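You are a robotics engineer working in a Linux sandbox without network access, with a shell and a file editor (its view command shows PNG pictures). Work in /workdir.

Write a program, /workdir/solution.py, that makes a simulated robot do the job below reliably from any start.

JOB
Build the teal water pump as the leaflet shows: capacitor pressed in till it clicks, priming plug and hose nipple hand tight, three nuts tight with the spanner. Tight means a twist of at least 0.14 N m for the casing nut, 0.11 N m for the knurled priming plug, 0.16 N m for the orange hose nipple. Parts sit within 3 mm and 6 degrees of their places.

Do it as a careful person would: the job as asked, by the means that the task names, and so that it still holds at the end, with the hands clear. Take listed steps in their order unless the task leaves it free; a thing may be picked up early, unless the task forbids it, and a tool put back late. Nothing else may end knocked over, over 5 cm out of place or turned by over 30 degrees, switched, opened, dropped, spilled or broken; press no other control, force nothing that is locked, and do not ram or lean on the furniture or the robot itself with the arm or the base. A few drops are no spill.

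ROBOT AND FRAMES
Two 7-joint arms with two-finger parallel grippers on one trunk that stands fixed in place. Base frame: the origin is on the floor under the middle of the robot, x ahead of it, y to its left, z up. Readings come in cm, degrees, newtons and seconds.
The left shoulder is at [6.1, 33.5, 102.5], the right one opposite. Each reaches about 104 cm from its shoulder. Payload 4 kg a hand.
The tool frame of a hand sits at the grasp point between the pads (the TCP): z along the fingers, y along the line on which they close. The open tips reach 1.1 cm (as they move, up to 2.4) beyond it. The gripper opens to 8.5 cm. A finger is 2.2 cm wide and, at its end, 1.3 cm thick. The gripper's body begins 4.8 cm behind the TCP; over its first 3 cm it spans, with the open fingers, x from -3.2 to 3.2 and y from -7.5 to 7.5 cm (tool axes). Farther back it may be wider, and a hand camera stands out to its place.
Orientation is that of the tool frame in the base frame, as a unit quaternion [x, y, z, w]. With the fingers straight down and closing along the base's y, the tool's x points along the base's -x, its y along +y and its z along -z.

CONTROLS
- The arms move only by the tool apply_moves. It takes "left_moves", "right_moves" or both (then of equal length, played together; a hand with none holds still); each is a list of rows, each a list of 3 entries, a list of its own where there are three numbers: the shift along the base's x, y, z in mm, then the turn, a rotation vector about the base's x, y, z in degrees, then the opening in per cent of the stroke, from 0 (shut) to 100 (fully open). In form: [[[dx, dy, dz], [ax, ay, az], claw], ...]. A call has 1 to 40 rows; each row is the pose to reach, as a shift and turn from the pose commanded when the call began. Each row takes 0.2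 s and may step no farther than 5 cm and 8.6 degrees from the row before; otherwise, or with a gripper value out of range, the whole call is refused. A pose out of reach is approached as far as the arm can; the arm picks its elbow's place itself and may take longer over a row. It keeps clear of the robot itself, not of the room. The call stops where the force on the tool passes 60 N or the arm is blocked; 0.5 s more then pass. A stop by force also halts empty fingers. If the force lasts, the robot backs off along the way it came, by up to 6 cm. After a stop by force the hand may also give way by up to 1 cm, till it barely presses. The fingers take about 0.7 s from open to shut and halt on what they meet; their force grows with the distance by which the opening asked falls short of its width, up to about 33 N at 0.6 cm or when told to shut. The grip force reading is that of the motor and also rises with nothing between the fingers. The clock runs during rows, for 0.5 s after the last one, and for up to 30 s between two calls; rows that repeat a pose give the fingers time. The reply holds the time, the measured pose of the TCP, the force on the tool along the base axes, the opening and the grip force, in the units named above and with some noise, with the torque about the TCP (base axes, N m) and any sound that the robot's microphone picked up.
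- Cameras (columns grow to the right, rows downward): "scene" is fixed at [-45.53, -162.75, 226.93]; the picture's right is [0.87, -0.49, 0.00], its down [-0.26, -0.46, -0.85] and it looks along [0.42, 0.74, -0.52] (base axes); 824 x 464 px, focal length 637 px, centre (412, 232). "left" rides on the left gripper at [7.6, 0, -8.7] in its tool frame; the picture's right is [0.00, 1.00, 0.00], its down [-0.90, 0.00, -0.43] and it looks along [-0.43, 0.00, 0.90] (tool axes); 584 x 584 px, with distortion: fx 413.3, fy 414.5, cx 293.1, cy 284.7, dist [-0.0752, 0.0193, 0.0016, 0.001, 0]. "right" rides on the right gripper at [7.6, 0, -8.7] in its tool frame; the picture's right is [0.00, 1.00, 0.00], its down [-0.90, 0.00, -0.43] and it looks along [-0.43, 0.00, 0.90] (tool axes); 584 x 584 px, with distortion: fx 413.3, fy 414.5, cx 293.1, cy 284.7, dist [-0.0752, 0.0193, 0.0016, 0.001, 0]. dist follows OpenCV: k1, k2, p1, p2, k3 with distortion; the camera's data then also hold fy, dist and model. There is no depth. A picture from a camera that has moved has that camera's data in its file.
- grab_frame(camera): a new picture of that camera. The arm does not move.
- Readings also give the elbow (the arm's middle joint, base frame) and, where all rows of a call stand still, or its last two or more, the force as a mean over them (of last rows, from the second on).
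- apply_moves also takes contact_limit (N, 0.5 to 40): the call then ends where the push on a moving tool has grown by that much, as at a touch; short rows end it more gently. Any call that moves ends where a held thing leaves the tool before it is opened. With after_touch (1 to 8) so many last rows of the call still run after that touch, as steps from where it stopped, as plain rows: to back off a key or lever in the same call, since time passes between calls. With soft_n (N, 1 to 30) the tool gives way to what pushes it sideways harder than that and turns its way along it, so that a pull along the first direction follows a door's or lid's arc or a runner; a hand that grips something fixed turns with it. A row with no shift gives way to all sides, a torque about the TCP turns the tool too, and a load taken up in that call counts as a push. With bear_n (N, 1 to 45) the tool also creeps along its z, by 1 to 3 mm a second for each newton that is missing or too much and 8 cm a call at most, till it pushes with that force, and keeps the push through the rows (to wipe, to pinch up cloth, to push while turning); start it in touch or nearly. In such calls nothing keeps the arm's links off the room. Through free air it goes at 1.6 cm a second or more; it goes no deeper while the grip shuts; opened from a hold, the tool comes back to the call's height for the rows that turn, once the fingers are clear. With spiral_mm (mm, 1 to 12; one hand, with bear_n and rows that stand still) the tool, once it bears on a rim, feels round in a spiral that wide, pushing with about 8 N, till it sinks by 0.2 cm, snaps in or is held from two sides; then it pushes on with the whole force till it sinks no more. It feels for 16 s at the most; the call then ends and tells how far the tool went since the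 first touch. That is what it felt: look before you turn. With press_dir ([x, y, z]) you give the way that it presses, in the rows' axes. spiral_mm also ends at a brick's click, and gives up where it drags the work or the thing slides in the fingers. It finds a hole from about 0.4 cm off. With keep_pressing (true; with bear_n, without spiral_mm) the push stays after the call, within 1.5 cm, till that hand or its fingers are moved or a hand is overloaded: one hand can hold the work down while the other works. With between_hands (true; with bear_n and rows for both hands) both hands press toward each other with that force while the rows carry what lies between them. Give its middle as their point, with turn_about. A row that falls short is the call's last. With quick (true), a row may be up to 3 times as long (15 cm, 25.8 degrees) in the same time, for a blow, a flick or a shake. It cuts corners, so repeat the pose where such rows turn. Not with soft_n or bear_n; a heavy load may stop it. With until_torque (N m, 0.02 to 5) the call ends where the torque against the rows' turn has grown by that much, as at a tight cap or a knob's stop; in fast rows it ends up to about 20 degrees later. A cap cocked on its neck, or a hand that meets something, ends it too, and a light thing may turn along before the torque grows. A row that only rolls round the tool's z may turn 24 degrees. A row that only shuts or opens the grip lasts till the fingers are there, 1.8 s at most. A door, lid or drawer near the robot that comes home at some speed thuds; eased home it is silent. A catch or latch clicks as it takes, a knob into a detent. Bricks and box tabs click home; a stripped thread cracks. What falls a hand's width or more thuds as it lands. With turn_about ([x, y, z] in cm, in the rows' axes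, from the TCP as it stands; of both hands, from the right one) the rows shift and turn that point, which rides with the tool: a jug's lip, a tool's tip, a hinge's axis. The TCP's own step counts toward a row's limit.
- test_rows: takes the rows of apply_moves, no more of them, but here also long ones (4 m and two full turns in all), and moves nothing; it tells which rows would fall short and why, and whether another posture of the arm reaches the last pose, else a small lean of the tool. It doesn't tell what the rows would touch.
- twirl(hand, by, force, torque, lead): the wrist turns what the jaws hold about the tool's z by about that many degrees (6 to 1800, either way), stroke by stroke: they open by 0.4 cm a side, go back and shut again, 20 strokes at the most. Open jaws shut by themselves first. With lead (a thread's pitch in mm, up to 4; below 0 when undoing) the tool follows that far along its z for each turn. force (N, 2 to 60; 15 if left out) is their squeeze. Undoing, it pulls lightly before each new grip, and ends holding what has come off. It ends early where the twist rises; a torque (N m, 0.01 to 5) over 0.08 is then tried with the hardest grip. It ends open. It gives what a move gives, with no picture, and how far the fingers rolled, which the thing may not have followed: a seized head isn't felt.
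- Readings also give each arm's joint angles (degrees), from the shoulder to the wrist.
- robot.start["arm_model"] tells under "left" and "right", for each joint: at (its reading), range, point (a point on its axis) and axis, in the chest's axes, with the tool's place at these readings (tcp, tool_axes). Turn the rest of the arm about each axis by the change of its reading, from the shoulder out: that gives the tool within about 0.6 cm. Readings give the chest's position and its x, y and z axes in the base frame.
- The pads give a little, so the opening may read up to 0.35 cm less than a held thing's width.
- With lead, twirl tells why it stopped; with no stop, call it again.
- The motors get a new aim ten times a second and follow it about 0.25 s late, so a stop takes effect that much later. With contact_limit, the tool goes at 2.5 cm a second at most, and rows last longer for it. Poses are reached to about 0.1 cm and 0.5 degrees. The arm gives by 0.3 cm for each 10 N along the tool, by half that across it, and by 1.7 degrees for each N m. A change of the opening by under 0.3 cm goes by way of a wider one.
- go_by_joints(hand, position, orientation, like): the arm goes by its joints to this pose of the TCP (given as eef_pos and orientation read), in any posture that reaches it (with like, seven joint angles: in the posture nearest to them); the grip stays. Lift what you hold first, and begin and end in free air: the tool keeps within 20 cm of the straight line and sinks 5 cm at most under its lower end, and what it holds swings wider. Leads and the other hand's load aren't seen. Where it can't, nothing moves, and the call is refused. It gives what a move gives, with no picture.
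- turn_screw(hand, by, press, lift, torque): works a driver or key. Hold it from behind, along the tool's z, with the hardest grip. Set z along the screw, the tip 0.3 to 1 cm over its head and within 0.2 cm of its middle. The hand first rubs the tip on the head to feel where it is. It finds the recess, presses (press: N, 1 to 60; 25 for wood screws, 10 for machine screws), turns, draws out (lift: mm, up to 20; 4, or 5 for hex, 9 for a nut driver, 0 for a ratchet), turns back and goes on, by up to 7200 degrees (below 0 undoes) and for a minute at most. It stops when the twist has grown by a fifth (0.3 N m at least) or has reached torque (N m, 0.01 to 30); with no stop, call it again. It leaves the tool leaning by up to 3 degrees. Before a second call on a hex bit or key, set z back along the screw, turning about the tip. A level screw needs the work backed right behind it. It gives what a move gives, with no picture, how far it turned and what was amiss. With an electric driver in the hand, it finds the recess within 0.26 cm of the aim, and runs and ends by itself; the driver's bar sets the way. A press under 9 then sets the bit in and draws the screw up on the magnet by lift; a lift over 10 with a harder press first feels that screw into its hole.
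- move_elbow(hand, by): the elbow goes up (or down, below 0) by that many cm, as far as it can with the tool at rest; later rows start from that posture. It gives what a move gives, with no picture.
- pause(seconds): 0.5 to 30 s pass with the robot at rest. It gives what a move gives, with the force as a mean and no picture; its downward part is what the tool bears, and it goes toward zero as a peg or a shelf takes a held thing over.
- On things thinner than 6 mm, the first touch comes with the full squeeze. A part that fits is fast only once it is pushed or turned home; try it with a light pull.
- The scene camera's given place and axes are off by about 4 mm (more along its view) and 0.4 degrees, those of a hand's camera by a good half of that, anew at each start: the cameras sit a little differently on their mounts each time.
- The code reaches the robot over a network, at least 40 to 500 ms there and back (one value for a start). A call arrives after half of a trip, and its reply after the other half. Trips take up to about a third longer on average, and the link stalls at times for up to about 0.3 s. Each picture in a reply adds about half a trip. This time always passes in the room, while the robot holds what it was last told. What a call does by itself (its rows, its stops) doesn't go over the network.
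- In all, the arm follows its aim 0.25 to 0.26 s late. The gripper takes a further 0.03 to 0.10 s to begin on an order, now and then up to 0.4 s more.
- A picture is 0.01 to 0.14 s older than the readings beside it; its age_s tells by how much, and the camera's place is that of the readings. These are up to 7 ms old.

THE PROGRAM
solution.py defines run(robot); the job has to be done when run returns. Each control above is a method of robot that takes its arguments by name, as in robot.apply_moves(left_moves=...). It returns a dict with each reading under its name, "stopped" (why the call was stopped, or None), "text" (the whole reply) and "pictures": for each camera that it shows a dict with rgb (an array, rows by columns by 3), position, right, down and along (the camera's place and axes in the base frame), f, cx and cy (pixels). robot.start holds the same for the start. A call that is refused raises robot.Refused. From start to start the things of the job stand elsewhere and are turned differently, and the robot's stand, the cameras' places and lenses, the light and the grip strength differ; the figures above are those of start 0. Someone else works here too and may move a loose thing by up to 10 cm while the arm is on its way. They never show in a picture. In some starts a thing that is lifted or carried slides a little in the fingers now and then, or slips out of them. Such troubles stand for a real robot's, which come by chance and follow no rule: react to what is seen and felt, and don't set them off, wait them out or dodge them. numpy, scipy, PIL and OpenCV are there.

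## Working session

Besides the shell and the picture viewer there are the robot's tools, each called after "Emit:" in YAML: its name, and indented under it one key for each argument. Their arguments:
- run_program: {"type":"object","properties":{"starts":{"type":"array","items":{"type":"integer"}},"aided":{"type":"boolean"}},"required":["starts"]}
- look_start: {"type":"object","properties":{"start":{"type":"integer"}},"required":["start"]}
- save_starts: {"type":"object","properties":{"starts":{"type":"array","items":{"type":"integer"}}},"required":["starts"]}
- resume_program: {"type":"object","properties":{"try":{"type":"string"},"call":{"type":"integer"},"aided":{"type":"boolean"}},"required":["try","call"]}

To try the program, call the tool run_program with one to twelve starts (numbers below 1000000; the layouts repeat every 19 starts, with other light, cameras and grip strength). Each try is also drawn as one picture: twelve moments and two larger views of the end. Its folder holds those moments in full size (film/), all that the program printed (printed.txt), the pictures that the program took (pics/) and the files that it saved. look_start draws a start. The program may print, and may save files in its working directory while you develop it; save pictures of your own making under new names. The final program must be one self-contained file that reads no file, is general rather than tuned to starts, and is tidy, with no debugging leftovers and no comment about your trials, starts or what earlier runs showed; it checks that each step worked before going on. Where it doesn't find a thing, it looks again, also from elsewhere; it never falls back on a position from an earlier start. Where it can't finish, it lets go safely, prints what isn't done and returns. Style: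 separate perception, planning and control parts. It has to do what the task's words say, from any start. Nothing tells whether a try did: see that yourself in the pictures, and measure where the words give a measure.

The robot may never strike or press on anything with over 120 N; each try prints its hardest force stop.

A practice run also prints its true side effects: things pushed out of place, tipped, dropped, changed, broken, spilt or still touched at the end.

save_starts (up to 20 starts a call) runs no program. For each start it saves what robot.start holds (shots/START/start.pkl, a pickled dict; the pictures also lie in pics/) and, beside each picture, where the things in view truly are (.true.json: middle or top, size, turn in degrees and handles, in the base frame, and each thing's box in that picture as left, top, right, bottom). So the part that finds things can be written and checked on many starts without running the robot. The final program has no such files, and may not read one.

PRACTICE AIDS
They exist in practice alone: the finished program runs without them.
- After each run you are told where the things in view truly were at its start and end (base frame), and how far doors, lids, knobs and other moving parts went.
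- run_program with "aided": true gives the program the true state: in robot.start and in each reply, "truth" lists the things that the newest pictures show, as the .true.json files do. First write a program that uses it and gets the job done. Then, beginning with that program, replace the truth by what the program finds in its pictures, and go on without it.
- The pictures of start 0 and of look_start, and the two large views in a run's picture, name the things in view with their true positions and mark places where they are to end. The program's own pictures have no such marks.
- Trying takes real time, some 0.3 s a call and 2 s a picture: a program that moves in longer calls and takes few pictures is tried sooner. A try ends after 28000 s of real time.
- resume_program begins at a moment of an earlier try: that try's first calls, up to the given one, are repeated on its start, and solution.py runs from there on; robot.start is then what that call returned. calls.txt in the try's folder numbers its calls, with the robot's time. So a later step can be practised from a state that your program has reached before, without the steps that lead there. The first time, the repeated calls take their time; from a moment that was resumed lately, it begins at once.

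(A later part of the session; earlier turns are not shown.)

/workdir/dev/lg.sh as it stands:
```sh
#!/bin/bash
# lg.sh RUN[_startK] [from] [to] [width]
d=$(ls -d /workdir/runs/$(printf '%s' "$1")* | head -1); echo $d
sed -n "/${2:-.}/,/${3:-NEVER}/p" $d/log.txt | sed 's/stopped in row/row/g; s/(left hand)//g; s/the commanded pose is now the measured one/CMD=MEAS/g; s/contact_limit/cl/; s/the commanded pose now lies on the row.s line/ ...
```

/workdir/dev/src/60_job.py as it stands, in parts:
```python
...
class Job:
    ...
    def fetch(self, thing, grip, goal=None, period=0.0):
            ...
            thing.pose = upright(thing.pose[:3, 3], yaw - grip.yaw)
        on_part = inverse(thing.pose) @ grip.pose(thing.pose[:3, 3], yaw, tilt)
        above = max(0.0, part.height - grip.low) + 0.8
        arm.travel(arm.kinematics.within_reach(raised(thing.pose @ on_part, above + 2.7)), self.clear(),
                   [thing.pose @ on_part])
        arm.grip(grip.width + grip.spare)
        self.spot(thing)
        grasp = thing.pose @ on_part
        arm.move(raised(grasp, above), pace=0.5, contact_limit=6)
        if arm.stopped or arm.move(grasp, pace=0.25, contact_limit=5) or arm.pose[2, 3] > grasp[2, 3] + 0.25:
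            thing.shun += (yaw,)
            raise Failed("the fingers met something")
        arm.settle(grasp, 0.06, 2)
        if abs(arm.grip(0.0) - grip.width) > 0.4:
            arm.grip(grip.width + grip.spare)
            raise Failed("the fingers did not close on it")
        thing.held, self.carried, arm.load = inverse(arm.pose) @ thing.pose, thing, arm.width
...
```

```bash
cd /workdir; ls runs/027_start0; dev/lg.sh 027_start0 "STEP 12" "call 832" 200 | grep -vE "foot_height|refine" | awk '{print}' | cut -c1-190 | head -230
```

```text
calls.txt
ck
film
film.png
log.txt
pics
printed.txt
shots.pkl
solution.py
/workdir/runs/027_start0
STEP 12 tightening the nuts call 531 t1177.5 real 1533 cpu 83
    fetch choose_grasp (np.float64(86.6247029516656), 0.0)
#532 apply [1] [-1.0,0.3,26.6] r0.2 c26  t1178.3 -> [63.73,37.07,96.87] y-2.7 l0.3 F[-0.1,-0.1,0.3] T[0.01,-0.01,0.0] w2.26 g0.1 e18 
#533 go_by   t1186.5 -> [55.24,9.33,96.92] y86.5 l0.3 F[-0.1,-1.1,-0.5] T[0.01,0.0,0.03] w2.26 g0.0 e20 
#534 apply [30] [0.0,0.0,-147.3] r0.0 c26 {'cl': 12} t1193.1 -> [55.16,9.46,82.13] y86.5 l0.3 F[0.3,0.8,-0.2] T[0.01,0.05,0.02] w2.26 g0.1 e18 
#535 apply [2] [0.0,0.0,0.0] r0.0 c28  t1194.6 -> [55.24,9.39,82.25] y86.5 l0.3 F[-0.2,0.5,0.7]M[-0.21,0.04,-0.18] T[-0.01,-0.04,-0.05] w2.43 g0.1 e18 
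#537 picture 74 T casing [69.8,35.2,89.7] y-156.0 t0; nut [64.5,37.0,87.9] y-33.0 t0; nut [72.4,31.4,87.9] y141.0 t0; nut [73.3,41.0,88.0] y-163.0 t0
    spot detect spanner (55.69,17.01,75.34) y-93.2 l0.0 s0.59
#538 apply [6] [0.4,0.4,-27.0] r0.2 c28 {'cl': 6} t1197.7 -> [55.22,9.37,79.46] y86.5 l0.2 F[-0.8,0.4,0.0] T[0.03,-0.01,0.0] w2.43 g0.0 e18 
#539 apply [8] [0.0,0.0,-20.0] r0.0 c28 {'cl': 5} t1199.9 -> [55.23,9.48,77.46] y86.5 l0.3 F[0.1,0.8,-1.1] T[-0.01,0.02,0.03] w2.43 g0.1 e17 
#540 apply [4] [0.0,0.0,0.0] r0.0 c28  t1201.2 -> [55.23,9.48,77.48] y86.5 l0.3 F[0.6,0.5,0.0]M[-0.06,0.08,0.24] T[-0.01,0.01,0.02] w2.43 g0.0 e17 
#541 apply [4] [0.2,-0.3,0.1] r0.4 c28  t1202.6 -> [55.27,9.39,77.52] y86.9 l0.2 F[0.4,0.8,-0.3]M[-0.2,-0.06,-0.01] T[-0.01,0.0,0.03] w2.43 g0.0 e17 
#542 apply [2] [0.0,0.0,0.0] r0.0 c0  t1204.0 -> [55.27,9.39,77.53] y86.9 l0.2 F[-0.6,-0.3,-0.2]M[-0.04,0.02,0.06] T[0.0,-0.01,0.03] w1.39 g32.9 e17 
#543 apply [3] [0.0,0.0,30.0] r0.0 c0  t1205.1 -> [55.27,9.37,80.52] y86.9 l0.2 F[-0.2,0.7,-0.6] T[0.02,0.02,0.0] w1.39 g32.8 e18 
#545 picture 75 T spanner [55.4,9.4,78.8] y-92.0 t2
    check_hold in_hand spanner (55.70,17.03,78.38) y-93.7 l0.5 change p[-0.04  0.01  0.06] r[ 0.1  0.5 -0.5] s0.49
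    tighten spanner_sweep [ -75.6 -145.6]
#546 apply [6] [-0.1,-0.2,164.2] r0.2 c0  t1208.7 -> [55.35,9.4,96.99] y86.9 l0.4 F[1.0,0.0,-1.6] T[0.05,0.02,-0.02] w1.39 g32.7 e20 
#547 go_by   t1211.0 -> [70.38,23.98,96.97] y75.0 l0.5 F[-0.2,-0.5,-1.1] T[0.0,-0.01,0.02] w1.39 g32.5 e27 
#548 apply [11] [0.0,0.0,-55.0] r0.0 c0 {'cl': 12} t1213.8 -> [70.35,23.96,91.48] y74.9 l0.5 F[0.7,-0.4,-0.8] T[-0.04,-0.01,-0.03] w1.39 g33.1 e27 
#550 picture 76 T spanner [70.5,23.9,89.8] y-104.0 t2
    check_hold in_hand spanner (72.38,31.35,89.37) y-104.5 l0.8 change p[0.01 0.01 0.08] r[0.  0.8 1.2] s0.54
    aim_ring sight_ring corner -7.7 askew -23.2 miss [ 0.05  0.07 -0.45]
#551 apply [4] [-27.5,13.8,0.0] r23.2 c0  t1216.9 -> [67.65,25.36,91.51] y51.8 l0.4 F[-0.8,-0.3,0.7] T[-0.02,-0.03,0.0] w1.39 g32.6 e29 
#552 apply [4] [0.4,0.5,-0.0] r0.0 c0  t1218.2 -> [67.69,25.41,91.53] y51.8 l0.4 F[0.5,-0.4,0.3]M[-0.05,-0.16,-0.6] T[-0.01,0.02,0.01] w1.39 g33.0 e29 
#554 picture 77 T spanner [67.8,25.3,89.8] y-127.0 t2
    aim_ring sight_ring corner -8.2 askew -0.6 miss [-0.01  0.   -0.45]
#555 apply [8] [-0.0,-0.0,-9.3] r0.0 c0  t1221.7 -> [67.74,25.43,90.52] y51.8 l0.4 F[0.3,-0.4,-0.6]M[0.08,-0.27,-0.48] T[-0.02,0.01,0.01] w1.39 g33.1 e28 
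#556 apply [4] [-0.0,-0.0,-1.5] r0.0 c0  t1223.1 -> [67.68,25.4,90.33] y51.8 l0.4 F[-0.5,0.2,-1.8]M[0.1,0.03,-0.85] T[0.01,-0.01,-0.02] w1.39 g32.5 e28 
#557 apply [4] [-0.0,-0.0,-1.5] r0.0 c0  t1224.5 -> [67.68,25.41,90.23] y51.8 l0.4 F[0.6,1.1,0.1]M[-0.06,-0.16,-1.16] T[-0.04,-0.01,0.04] w1.39 g33.3 e28 
#558 apply [4] [-0.0,-0.0,-1.5] r0.0 c0  t1225.8 -> [67.73,25.38,90.03] y51.8 l0.4 F[-0.1,0.8,-0.8]M[0.03,0.34,-0.77] T[-0.01,0.02,0.02] w1.39 g32.9 e29 
#559 apply [4] [-0.0,-0.0,-1.5] r0.0 c0  t1227.2 -> [67.71,25.42,89.93] y51.8 l0.4 F[-0.6,-0.3,-0.5]M[0.26,0.09,-0.72] T[0.04,0.04,0.01] w1.39 g32.6 e28 
#560 apply [4] [-3.1,2.6,0.0] r3.0 c0  t1228.6 -> [67.4,25.63,89.83] y48.8 l0.3 F[-1.5,0.2,-1.2]M[-1.47,0.05,-0.24] T[0.01,-0.01,0.11] w1.39 g33.3 e29 
    twist 0.023
#561 apply [4] [-2.9,2.7,0.0] r3.0 c0  t1229.9 -> [67.15,25.86,89.77] y46.2 l0.5 F[2.7,-1.1,-2.8]M[2.12,-1.58,-2.55] T[-0.09,-0.13,0.18] w1.39 g32.5 e29 
    twist 0.380
#562 pause   t1231.0 -> [67.13,25.87,89.76] y46.0 l0.5 F[3.0,-1.7,-2.9]M[2.49,-1.13,-2.66] T[-0.13,-0.02,0.11] w1.39 g32.9 e29 
    twist 0.307
#563 apply [1] [3.7,-3.4,0.0] r3.8 c0  t1231.8 -> [67.41,25.61,89.88] y49.3 l0.5 F[-1.9,-1.5,-1.3] T[0.0,0.03,0.05] w1.39 g32.5 e29 
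    pull (6.0, True)
#564 apply [5] [0.0,0.0,15.1] r0.0 c0  t1233.3 -> [67.47,25.57,91.45] y49.3 l0.5 F[-0.6,-0.3,-0.2] T[0.02,-0.03,0.02] w1.39 g32.2 e29 
#565 apply [3] [0.0,0.0,40.0] r0.0 c0  t1234.5 -> [67.4,25.58,95.37] y49.3 l0.5 F[0.0,-0.3,-1.4] T[-0.02,-0.03,0.03] w1.39 g33.0 e29 
    tighten TURNED 6.0 call 565 real 1605
    tighten spanner_sweep [166.4  96.4]
#566 apply [1] [-0.6,-0.0,15.2] r0.2 c0  t1235.3 -> [67.34,25.66,96.86] y49.3 l0.5 F[-0.3,0.0,-0.6] T[-0.03,0.02,0.03] w1.39 g33.2 e29 
#567 go_by   t1242.4 -> [67.9,46.34,96.98] y-43.9 l1.3 F[-1.2,0.9,-0.4] T[-0.03,0.02,-0.03] w1.39 g32.7 e32 
#568 apply [11] [0.0,0.0,-54.4] r0.0 c0 {'cl': 12} t1245.2 -> [67.94,46.34,91.51] y-44.3 l1.1 F[0.2,0.5,-1.2] T[0.01,0.0,0.04] w1.39 g32.5 e31 
#570 picture 78 T rotor [70.0,36.5,83.7] y-159.0 t0; shield [70.4,35.6,86.1] y-156.0 t0; gasket [70.0,36.6,86.5] y-161.0 t0; seal [70.0,36.5,88.1] y-162.0 t0; nut [64.5,37.1,87.9] y-33.0 t0;
    check_hold in_hand spanner (73.37,41.06,89.37) y135.2 l0.1 change p[ 0.02 -0.01  0.07] r[-0.  -0.1 -1.1] s0.65
    aim_ring sight_ring corner -13.4 askew -28.7 miss [-0.05 -0.05 -0.45]
#571 apply [5] [32.0,19.6,0.0] r28.7 c0  t1248.4 -> [71.11,48.42,91.52] y-72.8 l1.2 F[0.3,-0.1,-0.6] T[-0.02,-0.03,0.01] w1.39 g33.0 e35 
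#572 apply [4] [-0.4,-0.4,-0.0] r0.0 c0  t1249.8 -> [71.06,48.29,91.54] y-72.8 l1.1 F[0.3,0.7,-0.8]M[-0.18,0.14,-0.61] T[0.05,-0.03,-0.02] w1.39 g32.7 e35 
#574 picture 79 T spanner [71.0,48.3,89.8] y108.0 t1
    aim_ring sight_ring corner -13.6 askew -0.4 miss [ 0.   -0.06 -0.41]
#575 apply [1] [0.5,0.2,0.0] r0.4 c0  t1251.9 -> [71.06,48.3,91.5] y-73.2 l1.1 F[0.1,0.7,-0.6] T[0.02,0.0,0.01] w1.39 g32.6 e35 
#576 apply [4] [0.0,-0.4,-0.0] r0.0 c0  t1253.2 -> [71.06,48.29,91.5] y-73.2 l1.1 F[-0.5,0.8,-1.0]M[0.44,-0.06,-0.72] T[0.02,-0.02,-0.02] w1.39 g32.7 e35 
#578 picture 80 
    aim_ring sight_ring corner -13.3 askew 0.3 miss [ 0.07 -0.04 -0.37]
#579 apply [1] [-0.4,-0.1,0.0] r0.3 c0  t1255.2 -> [71.06,48.29,91.5] y-73.2 l1.1 F[0.4,0.0,-1.2] T[-0.02,0.01,-0.01] w1.39 g33.2 e35 
#580 apply [4] [0.5,-0.3,-0.0] r0.0 c0  t1256.6 -> [71.18,48.27,91.57] y-73.2 l1.1 F[-0.7,-0.4,-0.3]M[-0.16,-0.4,-0.38] T[-0.03,0.0,0.0] w1.39 g32.4 e35 
#582 picture 81 T spanner [71.1,48.3,89.9] y108.0 t1
    aim_ring sight_ring corner -13.3 askew 0.3 miss [-0.02  0.01 -0.46]
#583 apply [8] [-0.0,-0.0,-9.4] r0.0 c0  t1260.1 -> [71.14,48.18,90.62] y-73.2 l1.1 F[0.4,0.6,-0.8]M[-0.55,-0.29,-0.89] T[-0.02,-0.04,0.0] w1.39 g32.9 e35 
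#584 apply [4] [-0.0,-0.0,-1.5] r0.0 c0  t1261.4 -> [71.1,48.15,90.54] y-73.2 l0.9 F[0.0,1.1,1.5]M[0.19,0.69,1.03] T[-0.16,-0.03,0.01] w1.39 g33.1 e35 
#585 apply [4] [0.0,0.0,8.5] r0.0 c0  t1262.8 -> [71.11,48.19,91.23] y-73.2 l1.1 F[-0.6,-0.7,-0.3] T[0.0,-0.01,-0.01] w1.39 g32.6 e35 
#587 picture 82 T spanner [71.0,48.2,89.6] y108.0 t1
    check_hold in_hand spanner (73.29,40.98,89.11) y107.6 l0.5 change p[ 0.05 -0.02  0.03] r[ 0.3 -0.2  1.3] s0.62
    aim_ring sight_ring corner -12.7 askew -0.3 miss [ 0.02  0.06 -0.18]
#588 apply [1] [0.4,0.1,0.0] r0.3 c0  t1265.3 -> [71.11,48.2,91.28] y-73.2 l1.1 F[-0.7,0.2,-0.3] T[0.01,0.03,0.0] w1.39 g33.0 e35 
#589 apply [4] [0.2,0.5,-0.0] r0.0 c0  t1266.7 -> [71.15,48.32,91.31] y-73.2 l1.1 F[-0.3,-0.6,-1.0]M[0.08,0.1,-0.78] T[-0.02,0.01,-0.01] w1.39 g33.9 e35 
#591 picture 83 T spanner [71.1,48.3,89.6] y108.0 t1
    aim_ring sight_ring corner -13.3 askew -0.9 miss [-0.02 -0.04 -0.23]
#592 apply [7] [-0.0,-0.0,-7.1] r0.0 c0  t1270.0 -> [71.21,48.26,90.51] y-73.4 l1.2 F[-2.6,-0.7,-0.9]M[-1.42,0.1,-0.55] T[-0.05,-0.01,-0.11] w1.39 g32.8 e34 
#593 apply [4] [-0.0,-0.0,-1.5] r0.0 c0  t1271.3 -> [71.19,48.26,90.37] y-73.2 l1.1 F[-0.6,0.2,1.0]M[-0.52,-0.25,-0.4] T[-0.04,0.01,-0.04] w1.39 g32.4 e34 
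#594 apply [4] [-0.0,-0.0,-1.5] r0.0 c0  t1272.7 -> [71.19,48.26,90.23] y-73.2 l1.1 F[0.5,1.5,-1.1]M[-0.28,0.0,-0.96] T[-0.01,-0.01,-0.02] w1.39 g32.5 e34 
#595 apply [4] [-0.0,-0.0,-1.5] r0.0 c0  t1274.1 -> [71.17,48.25,90.1] y-73.2 l1.1 F[0.3,-0.1,-0.6]M[-0.22,0.03,-0.81] T[0.0,0.0,0.0] w1.39 g33.0 e34 
#596 apply [4] [-0.0,-0.0,-1.5] r0.0 c0  t1275.5 -> [71.17,48.25,89.97] y-73.2 l1.1 F[0.2,-0.6,-0.7]M[-0.21,0.1,-0.77] T[-0.04,0.0,-0.01] w1.39 g33.1 e35 
#597 apply [4] [3.8,1.0,0.0] r3.0 c0  t1276.9 -> [71.55,48.35,90.01] y-76.4 l1.1 F[-0.1,0.7,-0.4]M[-0.41,0.61,-0.57] T[-0.01,-0.01,0.01] w1.39 g32.5 e35 
    twist 0.029
#598 apply [4] [3.9,0.8,0.0] r3.0 c0  t1278.2 -> [71.91,48.44,89.98] y-79.2 l1.1 F[-0.8,1.9,0.5]M[-0.85,1.3,0.02] T[-0.02,0.06,-0.04] w1.39 g32.7 e36 
    twist 0.005
#599 apply [4] [3.9,0.6,0.0] r3.0 c0  t1279.6 -> [72.29,48.51,89.99] y-82.3 l1.2 F[1.1,1.5,-0.5]M[0.64,0.74,-0.66] T[-0.02,-0.02,0.04] w1.39 g32.7 e36 
    twist -0.016
#600 apply [4] [3.9,0.4,0.0] r3.0 c0  t1281.0 -> [72.7,48.58,89.97] y-85.4 l1.1 F[0.4,0.3,-0.1]M[0.09,0.87,0.08] T[-0.07,-0.01,0.03] w1.39 g32.7 e36 
    twist 0.018
#601 apply [1] [-1.5,-0.1,0.0] r1.1 c0  t1281.7 -> [72.55,48.54,89.94] y-84.2 l1.1 F[-0.1,0.8,-0.4] T[0.01,-0.01,0.06] w1.39 g33.2 e36 
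    pull (12.0, False)
#602 apply [5] [0.0,0.0,14.2] r0.0 c0  t1283.3 -> [72.6,48.49,91.39] y-84.3 l1.1 F[-0.4,0.1,-0.9] T[-0.01,-0.01,0.04] w1.39 g32.9 e36 
#604 picture 84 T capacitor [67.0,43.4,81.3] y-156.0 t0; nut [64.5,37.1,87.9] y-32.0 t0; nut [73.3,41.0,88.0] y-172.0 t0; spanner [72.5,48.5,89.7] y97.0 t1
    check_hold in_hand spanner (73.35,40.92,89.22) y96.5 l0.2 change p[-0.01 -0.01 -0.01] r[-0.2  0.1  0. ] s0.62
    aim_ring sight_ring corner -22.0 askew 1.5 miss [-0.03  0.08 -0.3 ]
#605 apply [11] [-63.0,-46.0,0.0] r61.5 c0  t1288.1 -> [66.24,44.02,91.39] y-22.8 l1.3 F[0.7,0.2,-1.3] T[-0.01,0.02,-0.03] w1.39 g32.8 e28 
#606 apply [4] [-0.2,0.7,-0.0] r0.0 c0  t1289.5 -> [66.25,44.02,91.37] y-23.0 l1.3 F[-0.2,-0.5,-0.6]M[0.24,0.12,-0.73] T[0.02,0.01,0.04] w1.39 g32.8 e28 
#608 picture 85 T spanner [66.2,44.0,89.6] y158.0 t1
    aim_ring sight_ring corner -21.9 askew 0.2 miss [ 0.13 -0.07 -0.29]
#609 apply [1] [-0.1,-0.2,0.0] r0.2 c0  t1291.6 -> [66.25,44.02,91.37] y-23.0 l1.3 F[-0.5,0.4,-0.7] T[-0.02,0.02,0.03] w1.39 g32.4 e28 
#610 apply [4] [1.0,-0.6,-0.0] r0.0 c0  t1292.9 -> [66.32,43.96,91.36] y-23.0 l1.3 F[0.2,0.6,-0.4]M[0.09,0.1,-0.97] T[0.0,-0.01,-0.02] w1.39 g32.7 e28 
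#612 picture 86 T spanner [66.3,43.9,89.6] y158.0 t1
    aim_ring sight_ring corner -21.9 askew 0.2 miss [ 0.04 -0.02 -0.25]
#613 apply [7] [-0.0,-0.0,-7.3] r0.0 c0  t1296.2 -> [66.39,43.96,90.62] y-22.4 l1.2 F[-0.6,-0.8,-0.6]M[0.11,-0.18,-0.96] T[-0.01,0.03,0.0] w1.39 g33.4 e28 
#614 apply [4] [-0.0,-0.0,-1.5] r0.0 c0  t1297.7 -> [66.37,43.95,90.53] y-22.4 l1.0 F[-0.5,0.3,1.4]M[0.18,0.18,0.74] T[-0.03,-0.05,-0.01] w1.39 g32.8 e28 
#615 apply [4] [-0.0,-0.0,-1.5] r0.0 c0  t1299.1 -> [66.38,43.96,90.42] y-22.4 l0.8 F[0.5,0.9,2.4]M[-0.74,0.18,1.66] T[-0.07,-0.17,-0.01] w1.39 g33.2 e28 
#616 apply [4] [0.0,0.0,9.3] r0.0 c0  t1300.5 -> [66.36,43.92,91.28] y-22.4 l1.3 F[0.3,0.3,-0.5] T[-0.01,0.01,0.0] w1.39 g33.0 e28 
#618 picture 87 T spanner [66.3,43.8,89.6] y158.0 t1
    check_hold in_hand spanner (73.39,41.02,89.20) y157.9 l1.0 change p[-0.01  0.03  0.1 ] r[-0.1  1.3 -0.5] s0.61
    aim_ring sight_ring corner -21.8 askew 0.3 miss [-0.04 -0.01 -0.3 ]
#619 apply [7] [-0.0,-0.0,-7.8] r0.0 c0  t1304.3 -> [66.31,43.89,90.52] y-22.4 l1.3 F[0.5,0.1,-0.9]M[-0.15,0.04,-0.68] T[0.0,0.02,0.02] w1.39 g33.1 e28 
#620 apply [4] [-0.0,-0.0,-1.5] r0.0 c0  t1305.7 -> [66.31,43.9,90.4] y-22.4 l1.2 F[0.2,-0.3,-0.8]M[0.1,0.19,-0.79] T[0.0,-0.02,-0.04] w1.39 g32.5 e28 
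#621 apply [4] [-0.0,-0.0,-1.5] r0.0 c0  t1307.0 -> [66.32,43.88,90.2] y-22.4 l1.3 F[-0.4,-0.4,-0.3]M[0.13,0.06,-0.69] T[0.02,0.02,0.02] w1.39 g32.5 e28 
#622 apply [4] [-0.0,-0.0,-1.5] r0.0 c0  t1308.4 -> [66.33,43.9,90.06] y-22.4 l1.3 F[-0.7,0.3,-1.4]M[0.21,0.18,-0.53] T[0.02,0.0,0.0] w1.39 g32.4 e28 
#623 apply [4] [-0.0,-0.0,-1.5] r0.0 c0  t1309.8 -> [66.35,43.92,89.92] y-22.4 l1.3 F[0.3,0.1,-0.2]M[-0.02,-0.01,-0.84] T[-0.01,0.0,0.0] w1.39 g32.5 e28 
#624 apply [4] [-0.0,-0.0,-1.5] r0.0 c0  t1311.1 -> [66.35,43.91,89.74] y-22.4 l1.2 F[0.0,-0.1,1.1]M[-0.3,0.0,-0.19] T[-0.08,-0.13,0.0] w1.39 g33.0 e28 
#625 apply [4] [1.6,3.6,0.0] r3.0 c0  t1312.5 -> [66.5,44.26,89.7] y-25.5 l1.0 F[1.9,-0.9,-0.6]M[1.96,-0.2,-0.91] T[0.02,-0.06,0.07] w1.39 g32.7 e28 
    twist 0.020
#626 apply [4] [1.8,3.5,0.0] r3.0 c0  t1313.9 -> [66.7,44.63,89.7] y-28.6 l1.0 F[-0.5,-0.1,-1.5]M[-0.19,-0.68,-0.14] T[-0.05,0.06,-0.03] w1.39 g32.9 e29 
    twist 0.022
#627 apply [4] [2.0,3.4,0.0] r3.0 c0  t1315.2 -> [66.87,44.99,89.71] y-31.6 l1.1 F[-0.1,0.1,-0.4]M[-0.32,-0.69,-0.4] T[-0.01,-0.02,-0.08] w1.39 g32.8 e29 
    twist -0.023
#628 apply [4] [2.2,3.3,0.0] r3.0 c0  t1316.6 -> [67.09,45.28,89.75] y-34.4 l1.3 F[-2.4,0.2,-2.0]M[-2.25,0.33,-1.23] T[0.01,0.06,-0.09] w1.39 g33.5 e29 
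    twist -0.014
#629 apply [4] [2.3,3.2,0.0] r3.0 c0  t1318.0 -> [67.36,45.65,89.75] y-37.8 l1.2 F[-2.9,-0.7,-1.6]M[-2.66,-0.46,-1.14] T[0.02,0.11,-0.17] w1.39 g33.1 e30 
    twist -0.019
#630 apply [4] [2.5,3.1,0.0] r3.0 c0  t1319.3 -> [67.62,45.96,89.76] y-40.9 l1.1 F[-1.7,-1.4,-0.5]M[-2.24,-0.32,-1.28] T[-0.03,0.03,-0.15] w1.39 g32.9 e30 
    twist -0.021
#631 apply [4] [2.6,2.9,0.0] r3.0 c0  t1320.7 -> [67.87,46.26,89.8] y-43.8 l1.0 F[-2.1,-1.7,0.1]M[-1.9,-1.24,-0.04] T[-0.06,0.01,-0.14] w1.39 g33.4 e31 
    twist 0.028
#632 apply [4] [2.8,2.8,0.0] r3.0 c0  t1322.1 -> [68.14,46.5,89.79] y-46.4 l1.1 F[0.0,0.6,-0.8]M[-0.34,0.4,-0.46] T[-0.02,-0.03,0.06] w1.39 g33.0 e31 
    twist 0.058
#633 apply [4] [2.9,2.6,0.0] r3.0 c0  t1323.5 -> [68.45,46.78,89.78] y-49.5 l1.1 F[-1.4,0.8,0.7]M[-1.45,0.87,-0.05] T[-0.05,-0.02,-0.06] w1.39 g32.7 e32 
    twist -0.019
#634 apply [4] [3.1,2.5,0.0] r3.0 c0  t1324.8 -> [68.71,47.02,89.78] y-52.3 l1.1 F[-0.2,-0.3,-0.7]M[-0.41,0.21,0.04] T[-0.02,-0.01,-0.02] w1.39 g33.3 e32 
    twist -0.005
#635 apply [4] [3.2,2.3,0.0] r3.0 c0  t1326.2 -> [69.06,47.24,89.79] y-55.5 l1.4 F[-0.1,0.0,-1.5]M[-0.11,0.43,-0.85] T[-0.02,0.0,-0.01] w1.39 g33.3 e32 
    twist -0.022
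#636 apply [4] [3.3,2.1,0.0] r3.0 c0  t1327.5 -> [69.36,47.44,89.71] y-58.3 l1.1 F[0.5,-0.4,-0.2]M[0.77,-0.75,-0.26] T[-0.02,-0.03,0.05] w1.39 g32.3 e33 
    twist 0.030
#637 apply [4] [3.4,2.0,0.0] r3.0 c0  t1328.9 -> [69.73,47.67,89.73] y-61.6 l1.1 F[-1.0,0.7,0.7]M[-0.57,-0.22,-0.23] T[-0.03,-0.02,-0.06] w1.39 g32.9 e33 
    twist -0.014
#638 apply [4] [3.5,1.8,0.0] r3.0 c0  t1330.3 -> [70.09,47.85,89.79] y-64.5 l1.0 F[-0.9,-0.1,0.2]M[-0.8,0.28,-0.84] T[-0.05,-0.02,-0.08] w1.39 g32.5 e34 
    twist -0.034
#639 apply [4] [3.6,1.6,0.0] r3.0 c0  t1331.6 -> [70.47,48.0,89.76] y-67.7 l1.1 F[-2.9,1.5,-0.4]M[-2.27,0.44,-0.07] T[-0.01,0.05,-0.14] w1.39 g33.5 e34 
    twist 0.006
#640 apply [4] [3.7,1.4,0.0] r3.0 c0  t1333.0 -> [70.81,48.13,89.75] y-70.6 l1.3 F[-0.9,0.6,-0.2]M[-0.84,0.45,-0.47] T[-0.05,0.01,-0.06] w1.39 g32.8 e34 
    twist -0.012
#641 apply [4] [3.8,1.2,0.0] r3.0 c0  t1334.6 -> [71.22,48.28,89.75] y-73.7 l1.2 F[-1.1,0.5,0.1]M[-0.71,0.07,-0.23] T[-0.02,0.0,-0.07] w1.39 g32.8 e35 
    twist -0.020
#642 apply [4] [3.8,1.0,0.0] r3.0 c0  t1335.9 -> [71.6,48.4,89.7] y-76.7 l1.0 F[-1.7,-0.1,-1.5]M[-1.86,-0.25,-0.4] T[-0.01,0.02,-0.17] w1.39 g32.8 e35 
    twist -0.028
#643 apply [4] [3.9,0.8,0.0] r3.0 c0  t1337.3 -> [71.97,48.47,89.74] y-79.4 l1.1 F[-2.9,-0.1,-1.6]M[-2.45,0.47,-1.26] T[0.08,0.04,-0.14] w1.39 g32.6 e36 
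    twist 0.036
#644 apply [4] [3.9,0.6,0.0] r3.0 c0  t1338.7 -> [72.39,48.53,89.72] y-82.8 l1.0 F[-2.8,-1.0,-1.4]M[-1.83,-0.22,-0.89] T[0.0,0.06,-0.19] w1.39 g32.7 e37 
    twist -0.050
#645 apply [4] [3.9,0.4,0.0] r3.0 c0  t1340.0 -> [72.77,48.56,89.77] y-85.5 l1.1 F[-1.0,-0.2,-0.8]M[-0.65,-0.12,-0.03] T[-0.06,0.05,-0.07] w1.39 g32.9 e36 
    twist -0.020
#646 apply [1] [-1.3,-0.1,0.0] r1.0 c0  t1340.8 -> [72.58,48.54,89.77] y-84.3 l1.0 F[1.1,1.0,-0.5] T[0.01,0.03,0.1] w1.39 g32.5 e36 
    pull (63.0, False)
#647 apply [5] [0.0,0.0,14.6] r0.0 c0  t1342.4 -> [72.56,48.43,91.27] y-84.5 l1.1 F[0.1,-0.5,-1.4] T[-0.01,-0.02,0.04] w1.39 g32.6 e36 
#649 picture 88 T nut [64.5,37.1,87.9] y-30.0 t0; nut [73.3,41.0,87.9] y128.0 t0; spanner [72.5,48.4,89.5] y96.0 t1
    check_hold in_hand spanner (73.30,40.86,89.21) y96.3 l1.0 change p[ 0.01 -0.02 -0.02] r[-0.  -0.3  0.5] s0.60
    aim_ring sight_ring corner -22.7 askew 1.0 miss [ 0.04  0.14 -0.28]
#650 apply [11] [-63.5,-45.1,0.0] r61.0 c0  t1346.8 -> [66.32,43.9,91.23] y-23.8 l1.3 F[-0.6,-0.2,0.2] T[0.03,0.03,0.03] w1.39 g33.0 e28 
#651 apply [4] [0.3,1.1,-0.0] r0.0 c0  t1348.2 -> [66.31,44.06,91.18] y-23.8 l1.3 F[0.4,-0.9,-1.1]M[0.05,0.2,-0.88] T[-0.02,-0.02,0.01] w1.39 g33.2 e28 
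#653 picture 89 T spanner [66.2,44.0,89.5] y157.0 t0
    aim_ring sight_ring corner -21.4 askew 1.6 miss [ 0.13  0.   -0.2 ]
#654 apply [1] [-0.8,-2.0,0.0] r1.6 c0  t1350.2 -> [66.18,43.85,91.24] y-22.0 l1.3 F[-0.5,0.2,-0.2] T[0.0,0.01,0.01] w1.39 g32.7 e28 
#655 apply [4] [1.0,0.0,-0.0] r0.0 c0  t1351.6 -> [66.33,43.91,91.21] y-22.0 l1.3 F[0.2,0.5,-0.6]M[-0.12,0.11,-1.04] T[-0.01,-0.01,0.02] w1.39 g32.7 e28 
#657 picture 90 T spanner [66.3,43.8,89.5] y159.0 t0
    aim_ring sight_ring corner -20.2 askew 1.0 miss [-0.01 -0.07 -0.24]
#658 apply [1] [-0.5,-1.3,0.0] r1.0 c0  t1353.7 -> [66.32,43.8,91.16] y-21.0 l1.3 F[0.0,0.6,-0.6] T[0.01,0.03,-0.02] w1.39 g32.7 e28 
#659 apply [4] [-0.1,-0.6,-0.0] r0.0 c0  t1355.0 -> [66.25,43.74,91.13] y-21.0 l1.3 F[-0.1,0.4,-0.8]M[0.05,-0.08,-0.8] T[0.02,0.0,-0.01] w1.39 g32.8 e28 
#661 picture 91 T spanner [66.2,43.7,89.4] y160.0 t0
    aim_ring sight_ring corner -22.1 askew -1.9 miss [ 0.02 -0.02 -0.18]
#662 apply [1] [0.9,2.3,0.0] r1.9 c0  t1357.1 -> [66.33,43.92,91.2] y-22.7 l1.3 F[-0.2,-0.3,-1.7] T[0.03,-0.02,-0.01] w1.39 g32.7 e28 
#663 apply [4] [0.2,-0.2,-0.0] r0.0 c0  t1358.4 -> [66.46,43.9,91.17] y-22.7 l1.3 F[-0.4,-0.1,-1.2]M[-0.09,-0.22,-0.8] T[-0.01,-0.01,-0.01] w1.39 g32.9 e28 
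#665 picture 92 T spanner [66.4,43.8,89.5] y158.0 t0
    aim_ring sight_ring corner -21.6 askew 0.4 miss [-0.12  0.02 -0.22]
#666 apply [1] [-0.2,-0.5,0.0] r0.4 c0  t1360.5 -> [66.46,43.9,91.17] y-22.7 l1.3 F[0.7,-0.3,-0.7] T[0.03,0.02,0.0] w1.39 g33.3 e28 
#667 apply [4] [-0.9,0.1,-0.0] r0.0 c0  t1361.8 -> [66.27,43.87,91.22] y-22.7 l1.3 F[-0.1,-0.1,-0.8]M[-0.13,0.07,-0.68] T[0.01,0.01,0.01] w1.39 g32.8 e28 
#669 picture 93 T spanner [66.2,43.8,89.5] y158.0 t0
    aim_ring sight_ring corner -22.4 askew -0.5 miss [ 0.1   0.05 -0.21]
#670 apply [1] [0.3,0.6,0.0] r0.5 c0  t1363.9 -> [66.3,43.98,91.15] y-22.7 l1.3 F[0.5,-0.1,-0.1] T[0.0,-0.01,-0.03] w1.39 g32.6 e28 
#671 apply [4] [0.8,0.4,-0.0] r0.0 c0  t1365.3 -> [66.38,43.96,91.19] y-22.7 l1.3 F[-0.3,0.4,-0.9]M[0.2,0.2,-0.91] T[-0.02,-0.03,0.01] w1.39 g33.3 e28 
#673 picture 94 T spanner [66.3,43.9,89.5] y158.0 t0
    aim_ring sight_ring corner -21.2 askew 0.7 miss [-0.04 -0.05 -0.23]
#674 apply [1] [-0.4,-0.9,0.0] r0.7 c0  t1367.4 -> [66.38,43.96,91.17] y-22.3 l1.3 F[0.4,-0.2,-0.6] T[-0.02,0.0,0.03] w1.39 g32.6 e28 
#675 apply [4] [-0.3,-0.4,-0.0] r0.0 c0  t1368.8 -> [66.35,43.89,91.19] y-22.3 l1.3 F[0.5,-0.5,-0.8]M[-0.13,0.13,-0.85] T[-0.02,-0.01,-0.05] w1.39 g32.8 e28 
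#676 apply [7] [-0.0,-0.0,-7.1] r0.0 c0  t1370.7 -> [66.35,43.9,90.58] y-22.3 l1.3 F[-0.1,-0.3,-1.2]M[-0.02,0.08,-0.79] T[-0.02,-0.02,-0.01] w1.39 g32.7 e28 
#677 apply [4] [-0.0,-0.0,-1.5] r0.0 c0  t1372.1 -> [66.35,43.91,90.38] y-22.3 l1.3 F[0.4,-0.2,-0.6]M[0.09,0.11,-0.99] T[-0.02,-0.03,-0.02] w1.39 g32.3 e28 
#678 apply [4] [-0.0,-0.0,-1.5] r0.0 c0  t1373.5 -> [66.34,43.9,90.27] y-22.3 l1.3 F[0.8,0.3,-0.8]M[-0.2,-0.2,-0.63] T[0.0,0.02,0.0] w1.39 g33.1 e28 
#679 apply [4] [-0.0,-0.0,-1.5] r0.0 c0  t1374.8 -> [66.35,43.89,90.06] y-22.3 l1.3 F[0.4,0.1,-1.1]M[0.23,-0.27,-0.97] T[0.05,-0.03,-0.02] w1.39 g32.8 e28 
#680 apply [4] [-0.0,-0.0,-1.5] r0.0 c0  t1376.2 -> [66.35,43.88,89.87] y-22.3 l1.3 F[0.4,-0.5,0.3]M[-0.09,0.06,-0.69] T[0.04,-0.02,0.0] w1.39 g32.8 e28 
#681 apply [4] [-0.0,-0.0,-1.5] r0.0 c0  t1377.5 -> [66.32,43.89,89.73] y-22.1 l1.1 F[1.6,-0.5,-0.7]M[1.25,-0.8,-0.22] T[-0.01,-0.07,0.0] w1.39 g33.1 e28 
#682 apply [4] [1.6,3.6,0.0] r3.0 c0  t1378.9 -> [66.51,44.21,89.72] y-25.0 l1.1 F[-1.3,-1.6,0.4]M[0.09,-0.64,0.19] T[-0.06,0.0,-0.09] w1.39 g33.0 e29 
    twist -0.049
#683 apply [4] [1.8,3.5,0.0] r3.0 c0  t1380.3 -> [66.66,44.59,89.72] y-28.2 l0.8 F[3.1,-1.9,-2.1]M[1.82,-1.28,-0.65] T[0.0,-0.04,0.0] w1.39 g32.4 e29 
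    twist 0.021
#684 apply [4] [2.0,3.5,0.0] r3.0 c0  t1381.6 -> [66.83,44.93,89.76] y-31.2 l0.9 F[2.1,-1.6,0.0]M[2.43,-1.79,-0.37] T[-0.03,0.01,-0.01] w1.39 g33.0 e29 
    twist 0.012
#685 apply [4] [2.2,3.3,0.0] r3.0 c0  t1383.0 -> [67.1,45.31,89.73] y-34.4 l1.0 F[-0.7,-3.1,0.5]M[-0.4,-2.27,-0.06] T[-0.07,-0.03,-0.17] w1.39 g32.6 e30 
    twist -0.011
#686 apply [4] [2.3,3.2,0.0] r3.0 c0  t1384.4 -> [67.32,45.62,89.75] y-37.3 l1.1 F[-1.7,-3.2,0.1]M[0.3,-2.05,-1.18] T[-0.04,-0.01,-0.18] w1.39 g33.0 e30 
    twist -0.070
#687 apply [4] [2.5,3.1,0.0] r3.0 c0  t1385.7 -> [67.6,45.9,89.86] y-40.4 l1.3 F[1.2,-1.0,-1.0]M[1.1,-1.95,-1.82] T[-0.03,-0.01,-0.02] w1.39 g32.9 e30 
    twist 0.039
#688 apply [4] [2.7,3.0,0.0] r3.0 c0  t1387.1 -> [67.85,46.22,89.82] y-43.4 l1.2 F[-0.5,-2.9,-0.3]M[-0.21,-2.21,-0.29] T[-0.05,-0.02,-0.14] w1.39 g32.8 e31 
    twist -0.007
#689 apply [4] [2.8,2.8,0.0] r3.0 c0  t1388.5 -> [68.12,46.5,89.8] y-46.3 l1.1 F[-0.3,-1.4,-0.5]M[-0.94,-1.77,-0.75] T[-0.09,0.01,-0.14] w1.39 g32.3 e31 
    twist 0.005
#690 apply [4] [2.9,2.7,0.0] r3.0 c0  t1389.8 -> [68.45,46.78,89.79] y-49.4 l1.1 F[-0.9,-2.0,-0.2]M[-0.6,-2.28,-0.06] T[-0.08,0.01,-0.16] w1.39 g33.1 e31 
    twist -0.013
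#691 apply [4] [3.1,2.5,0.0] r3.0 c0  t1391.2 -> [68.71,47.04,89.79] y-52.4 l0.9 F[-1.3,-1.3,0.2]M[-0.64,-1.71,-0.17] T[-0.05,0.01,-0.07] w1.39 g33.1 e32 
    twist 0.048
#692 apply [4] [3.2,2.3,0.0] r3.0 c0  t1392.6 -> [69.01,47.22,89.79] y-55.0 l1.0 F[-1.8,1.8,-1.2]M[-0.93,0.58,-0.06] T[0.0,0.0,-0.05] w1.39 g33.3 e33 
    twist -0.017
#693 apply [4] [3.3,2.2,0.0] r3.0 c0  t1393.9 -> [69.37,47.46,89.79] y-58.2 l1.0 F[-1.8,1.2,0.2]M[-1.12,1.48,0.0] T[0.03,0.01,-0.08] w1.39 g32.9 e33 
    twist -0.067
#694 apply [4] [3.4,2.0,0.0] r3.0 c0  t1395.3 -> [69.69,47.63,89.79] y-61.2 l1.1 F[-2.0,1.0,0.4]M[-1.96,1.41,0.02] T[-0.04,0.0,-0.08] w1.39 g32.8 e33 
    twist -0.002
#695 apply [4] [3.5,1.8,0.0] r3.0 c0  t1396.7 -> [70.07,47.84,89.78] y-64.3 l1.1 F[-2.0,0.3,-0.2]M[-1.11,0.19,0.01] T[-0.01,0.01,-0.06] w1.39 g32.9 e34 
    twist 0.010
#696 apply [4] [3.6,1.6,0.0] r3.0 c0  t1398.0 -> [70.42,47.99,89.78] y-67.3 l1.4 F[-0.6,0.1,-1.1]M[-0.89,0.29,0.11] T[-0.04,0.0,-0.01] w1.39 g32.6 e34 
    twist 0.044
#697 apply [4] [3.7,1.4,0.0] r3.0 c0  t1399.4 -> [70.76,48.13,89.75] y-70.0 l1.2 F[-0.9,0.9,0.7]M[-0.07,0.62,-0.36] T[-0.02,0.0,0.02] w1.39 g32.8 e34 
    twist 0.009
#698 apply [4] [3.8,1.2,0.0] r3.0 c0  t1400.8 -> [71.17,48.27,89.73] y-73.3 l1.2 F[-0.3,0.8,-0.6]M[-0.6,0.53,-0.01] T[-0.03,-0.01,-0.04] w1.39 g33.5 e35 
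    twist -0.008
#699 apply [4] [3.8,1.0,0.0] r3.0 c0  t1402.1 -> [71.5,48.35,89.75] y-76.0 l1.2 F[0.5,0.7,-0.6]M[1.34,0.42,-0.3] T[-0.05,-0.02,0.12] w1.39 g33.0 e35 
    twist 0.014
#700 apply [4] [3.9,0.8,0.0] r3.0 c0  t1403.5 -> [71.89,48.44,89.71] y-79.1 l1.1 F[0.6,0.1,2.1]M[1.45,0.41,0.63] T[-0.08,-0.01,0.06] w1.39 g32.5 e35 
```

```bash
cd /workdir; for s in 1 4 6 11 14; do echo "== $s"; grep -n -B7 -A2 "PRINT.*slipped" runs/027_start$s/log.txt | sed 's/stopped in row/row/g; s/(left hand)//g; s/contact_limit/cl/' | cut -c1-330; done
```

```text
== 1
424-    foot_height 15.11
425-#355 apply [18] [-0.0,-0.0,-13.8] r0.0 c0 {'cl': 5} t815.9 -> [72.54,31.13,91.19] y-64.6 l0.3 F[-1.0,-1.6,-0.6] T[-0.05,-0.03,0.01] w1.28 g34.5 e31 row 7 : the force on the tool changed by as much as was asked; the commanded pose now lies on the row's line,as far along as the tool got
426-    foot_height 14.57
427-    foot_height 14.57
428-#356 apply [11] [-0.0,-0.0,-8.4] r0.0 c0 {'cl': 10} t819.2 -> [72.53,31.13,91.2] y-64.5 l0.5 F[0.6,-0.8,-0.8] T[0.0,0.02,0.04] w1.28 g35.2 e31 row 11 : the force on the tool changed by as much as was asked; the commanded pose now lies on the row's line,as far along as the tool got
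429-    foot_height 14.58
430-#357 apply [3] [0,0,0] r0.0 c0 {'bear_n': 8,'spiral_mm': 2.5,'press_dir': [0,0,-1]} t832.1 -> [72.6,30.55,91.35] y-64.5 l1.1 F[-0.1,0.2,1.6]M[-1.29,-0.46,7.82] T[-0.02,-0.03,0.0] w0.01 g25.6 e31 the left tool went since the first touch: [0.06,-0.57,0.14] | row 3 : the held thing left the tool; the commanded pose is now the m
431:PRINT running down nut 1: it slipped out of the fingers
432-#358 apply [3] [0.0,0.0,40.0] r0.0 c0  t833.5 -> [72.61,30.53,91.97] y-64.5 l1.1 F[-1.0,-0.5,0.2] T[0.03,-0.04,-0.02] w0.01 g28.5 e31 row 2 : the held thing left the tool; the commanded pose is now the measured one
433-#359 apply [2] [0.0,0.0,49.8] r0.0 c0  t835.0 -> [72.54,30.55,96.81] y-64.5 l1.1 F[0.1,-0.4,-0.5] T[0.0,0.0,-0.04] w0.01 g28.7 e32 
== 4
60-#48 apply [4] [0.0,0.0,0.0] r0.0 c54  t129.0 -> [66.62,7.01,81.58] y0.1 l25.0 F[0.2,-0.3,-0.4]M[0.05,0.01,-0.06] T[-0.01,0.0,0.01] w4.55 g0.1 e15 
61-#49 apply [2] [0.0,0.0,0.0] r0.0 c0  t130.4 -> [66.62,7.01,81.58] y0.1 l25.0 F[-1.4,0.4,-0.1]M[-0.11,0.07,0.23] T[-0.01,0.0,-0.01] w3.0 g39.8 e15 
62-#50 apply [3] [0.0,0.0,30.0] r0.0 c0  t131.6 -> [66.47,6.97,84.64] y0.0 l25.0 F[0.7,0.2,-0.4] T[-0.01,0.01,0.02] w3.0 g40.0 e16 
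63-#52 picture 11 T capacitor [67.1,7.0,81.7] y-93.0 t0; lead [62.4,-5.2,74.2] yNone tNone
64-    check_hold in_hand capacitor (67.03,6.98,78.93) y-0.1 l0.5 change p[-0.02  0.02  0.04] r[-0.2  0.4 -0.1] s0.81
65-#53 apply [4] [-1.5,-0.2,117.0] r0.1 c0  t134.6 -> [66.4,7.0,96.3] y0.1 l24.8 F[0.6,-0.3,-0.4] T[0.01,-0.01,0.01] w3.0 g39.9 e19 
66-#54 go_by   t137.0 -> [59.16,30.24,97.12] y-0.0 l25.2 F[1.3,-0.7,0.0] T[0.0,0.03,-0.02] w2.89 g0.0 e31 heard: thud
67:PRINT fitting the capacitor: it slipped out of the fingers
68-#56 apply [2] [0.0,0.0,0.0] r0.0 c100  t139.9 -> [59.17,30.23,97.05] y-0.2 l25.1 F[-0.8,0.6,-0.4]M[-0.04,-0.07,0.02] T[-0.01,0.0,-0.02] w8.51 g0.0 e30 
69-#57 go_by   t141.2 -> [56.52,30.26,93.09] y0.2 l25.5 F[0.1,-1.3,-0.4] T[0.03,-0.03,-0.02] w8.51 g0.0 e31 
== 6
471-#397 apply [4] [0.2,0.3,-0.3] r0.0 c27  t832.7 -> [61.96,18.38,77.84] y-4.4 l0.1 F[-0.4,-0.6,-0.4]M[0.09,-0.2,0.11] T[-0.01,0.03,-0.01] w2.25 g0.1 e23 
472-#398 apply [4] [0.2,0.3,-0.2] r0.0 c27  t834.1 -> [62.01,18.48,77.75] y-4.4 l0.1 F[-0.9,0.0,-0.4]M[-0.26,-0.06,-0.07] T[0.0,0.06,-0.01] w2.25 g0.0 e23 
473-#399 apply [2] [0.0,0.0,0.0] r0.0 c0  t835.4 -> [62.01,18.48,77.75] y-4.4 l0.1 F[-0.1,-0.4,1.0]M[0.01,0.03,0.11] T[0.03,-0.02,-0.01] w1.3 g33.7 e23 
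474-#400 apply [3] [0.0,0.0,30.0] r0.0 c0  t836.6 -> [62.01,18.45,80.73] y-4.4 l0.0 F[0.1,0.5,-0.5] T[0.01,0.0,0.0] w1.3 g33.9 e23 
475-#402 picture 62 T nut [61.9,18.4,78.5] y-95.0 t0
476-    check_hold in_hand nut (61.95,18.40,78.26) y-5.4 l0.3 change p[-0.03  0.01  0.03] r[ 0.1  0.2 -1.2] s0.38
477-#403 apply [6] [-0.6,-0.4,161.8] r0.2 c0  t840.1 -> [61.95,18.52,96.98] y-4.4 l0.0 F[-0.6,0.1,-0.5] T[0.01,0.02,0.0] w0.03 g27.3 e25 heard: thud
478:PRINT running down nut 2: it slipped out of the fingers
479-#404 go_by   t840.9 -> [61.97,18.49,96.95] y-4.4 l0.1 F[0.4,0.3,-0.6] T[-0.01,-0.01,0.01] w0.03 g27.7 e25 stopped : the held thing left the tool; the commanded pose is now the measured one
480-PRINT running down nut 2: the arm met something on its way
== 11
174-#141 apply [6] [0.0,0.0,-12.7] r0.0 c68 {'cl': 5} t282.2 -> [72.06,44.2,78.4] y-0.3 l0.2 F[0.7,0.9,0.2] T[0.02,0.01,0.02] w5.71 g0.1 e34 
175-#142 apply [4] [0.0,0.0,0.0] r0.0 c68  t283.7 -> [72.06,44.21,78.44] y-0.3 l0.2 F[0.2,-0.1,0.0]M[-0.1,-0.04,0.12] T[0.04,0.0,0.0] w5.71 g0.2 e35 
176-#143 apply [2] [0.0,0.0,0.0] r0.0 c0  t285.1 -> [72.07,44.19,78.45] y-0.3 l0.3 F[0.2,-0.2,-0.2]M[0.26,-0.11,0.1] T[-0.09,0.0,0.04] w4.2 g31.6 e34 
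177-#144 apply [3] [0.0,0.0,30.0] r0.0 c0  t286.3 -> [72.07,44.2,81.38] y-0.3 l0.2 F[0.1,0.9,-3.4] T[-0.01,0.01,0.02] w4.2 g32.3 e34 
178-#146 picture 26 T shield [73.0,44.1,78.2] y-93.0 t0
179-    check_hold in_hand end shield (72.09,44.26,77.05) y-3.7 l0.1 change p[0.03 0.07 0.07] r[-0.  -0.1 -0.1] s0.63
180-#147 apply [5] [0.1,-0.2,148.6] r0.3 c0  t290.9 -> [72.15,44.03,96.45] y-0.5 l1.0 F[1.6,-0.1,-0.2] T[0.0,-0.01,-0.01] w0.0 g25.5 e36 row 5 : the held thing left the tool; the commanded pose is now the measured one
181:PRINT fitting the end shield: it slipped out of the fingers
182-#148 go_by   t294.4 -> [70.63,30.23,96.27] y-0.0 l25.5 F[-0.2,-0.3,-0.2] T[0.02,-0.01,0.01] w0.0 g25.1 e30 
183-#149 apply [2] [0.0,0.0,0.0] r0.0 c100  t296.0 -> [70.65,30.25,96.3] y-0.0 l25.5 F[0.3,0.5,0.1]M[-0.04,0.36,0.02] T[-0.01,0.01,0.0] w8.49 g0.1 e30 
== 14
1689-#1117 apply [4] [0.0,0.0,0.0] r0.0 c45  t2112.8 -> [68.74,19.33,78.6] y0.2 l0.0 F[0.4,-0.7,-0.5]M[-0.08,0.07,-0.23] T[-0.02,-0.02,0.02] w3.75 g0.0 e24 
1690-#1118 apply [2] [0.0,0.0,0.0] r0.0 c0  t2114.3 -> [68.73,19.33,78.6] y0.2 l0.1 F[0.6,0.0,0.3]M[-0.17,0.0,0.11] T[0.0,0.03,0.0] w2.17 g42.5 e24 
1691-#1119 apply [3] [0.0,0.0,30.0] r0.0 c0  t2115.6 -> [68.67,19.36,81.6] y0.2 l0.0 F[-0.6,0.6,-1.0] T[0.01,0.03,-0.01] w2.17 g42.6 e24 
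1692-#1121 picture 151 T plug [68.6,19.3,79.1] y-94.0 t0; holder [68.1,12.1,74.9] y-94.0 t0
1693-    check_hold in_hand priming plug (68.65,19.35,78.12) y-0.0 l0.3 change p[ 0.   -0.    0.04] r[-0.4  0.2 -0. ] s0.57
1694-#1122 apply [6] [-0.4,0.3,162.6] r0.2 c0  t2119.3 -> [68.59,19.38,97.86] y0.2 l0.0 F[-0.2,0.3,-0.8] T[-0.01,-0.03,-0.02] w1.88 g1.4 e25 heard: thud
1695-#1123 go_by   t2120.4 -> [68.63,19.43,97.88] y0.2 l0.0 F[-0.6,0.1,-0.5] T[-0.05,0.01,-0.01] w0.01 g34.9 e25 stopped : the held thing left the tool; the commanded pose is now the measured one
1696:PRINT screwing in the priming plug: it slipped out of the fingers
1697-#1124 apply [2] [0.0,0.0,0.0] r0.0 c100  t2122.3 -> [68.62,19.41,97.89] y0.2 l0.0 F[0.7,0.1,0.2]M[-0.04,-0.02,-0.08] T[0.0,0.0,-0.04] w8.53 g0.1 e25 
1698-#1125 go_by   t2125.8 -> [65.48,19.42,97.06] y0.3 l25.5 F[1.6,0.0,-0.8] T[0.01,0.01,0.0] w8.53 g0.0 e25 
```

```bash
cd /workdir; grep -l "slipped" runs/*/log.txt | while read f; do echo $f; grep -h "PRINT.*slipped" $f | head -3; done; echo; grep -A60 "PRINT.*slipped" runs/027_start6/log.txt | grep -E "picture|PRINT|detect" | cut -c1-420 | head -24
```

```text
runs/024_start2/log.txt
PRINT fitting the end shield: it slipped out of the fingers
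runs/025_start10/log.txt
PRINT fitting the shaft seal: it slipped out of the fingers
runs/025_start2/log.txt
PRINT setting down what is held: it slipped out of the fingers
runs/027_start1/log.txt
PRINT running down nut 1: it slipped out of the fingers
runs/027_start11/log.txt
PRINT fitting the end shield: it slipped out of the fingers
runs/027_start14/log.txt
PRINT screwing in the priming plug: it slipped out of the fingers
runs/027_start4/log.txt
PRINT fitting the capacitor: it slipped out of the fingers
runs/027_start6/log.txt
PRINT running down nut 2: it slipped out of the fingers

PRINT running down nut 2: it slipped out of the fingers
PRINT running down nut 2: the arm met something on its way
#408 picture 63 T rotor [70.3,35.5,83.7] y-147.0 t0; nut [62.9,18.2,75.8] y-118.0 t90; nut [72.7,30.4,87.9] y105.0 t0
    nut_on detect nut (73.58,40.27,87.73) y36.0 l0.0 s0.26
#413 picture 64 
    find_in detect nut (52.36,21.11,74.05) y-7.2 l0.0 s0.32 | (62.89,18.15,74.05) y5.2 l0.0 s0.31
    find_in detect nut (62.85,18.17,75.25) y12.7 l0.0 s0.33 | (52.78,20.99,75.25) y-8.8 l0.0 s0.30
#417 picture 65 
#420 picture 66 
#423 picture 67 
#427 picture 68 
    find_in detect nut (72.48,8.73,74.05) y2.1 l0.0 s0.21 | (52.31,13.08,74.05) y-31.2 l0.0 s0.18
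    find_in detect nut (52.77,21.23,75.25) y0.2 l0.0 s0.24 | (52.25,13.08,75.25) y-16.1 l0.0 s0.22
#431 picture 69 
#434 picture 70 
#437 picture 71 
#441 picture 72 
    find_in detect nut (47.83,45.85,74.05) y1.8 l0.0 s0.21 | (62.56,18.16,74.05) y-37.5 l0.0 s0.18
    find_in detect nut (90.93,49.20,75.25) y2.7 l0.0 s0.31 | (52.86,21.23,75.25) y-14.8 l0.0 s0.22
PRINT running down nut 2: the nut is not to be found
#446 picture 73 
    nut_on detect nut (73.63,40.27,87.61) y-23.9 l0.0 s0.26
#451 picture 74 
    find_in detect nut (53.30,9.48,74.05) y0.7 l0.0 s0.35 | (52.34,21.09,74.05) y-9.9 l0.0 s0.33
```

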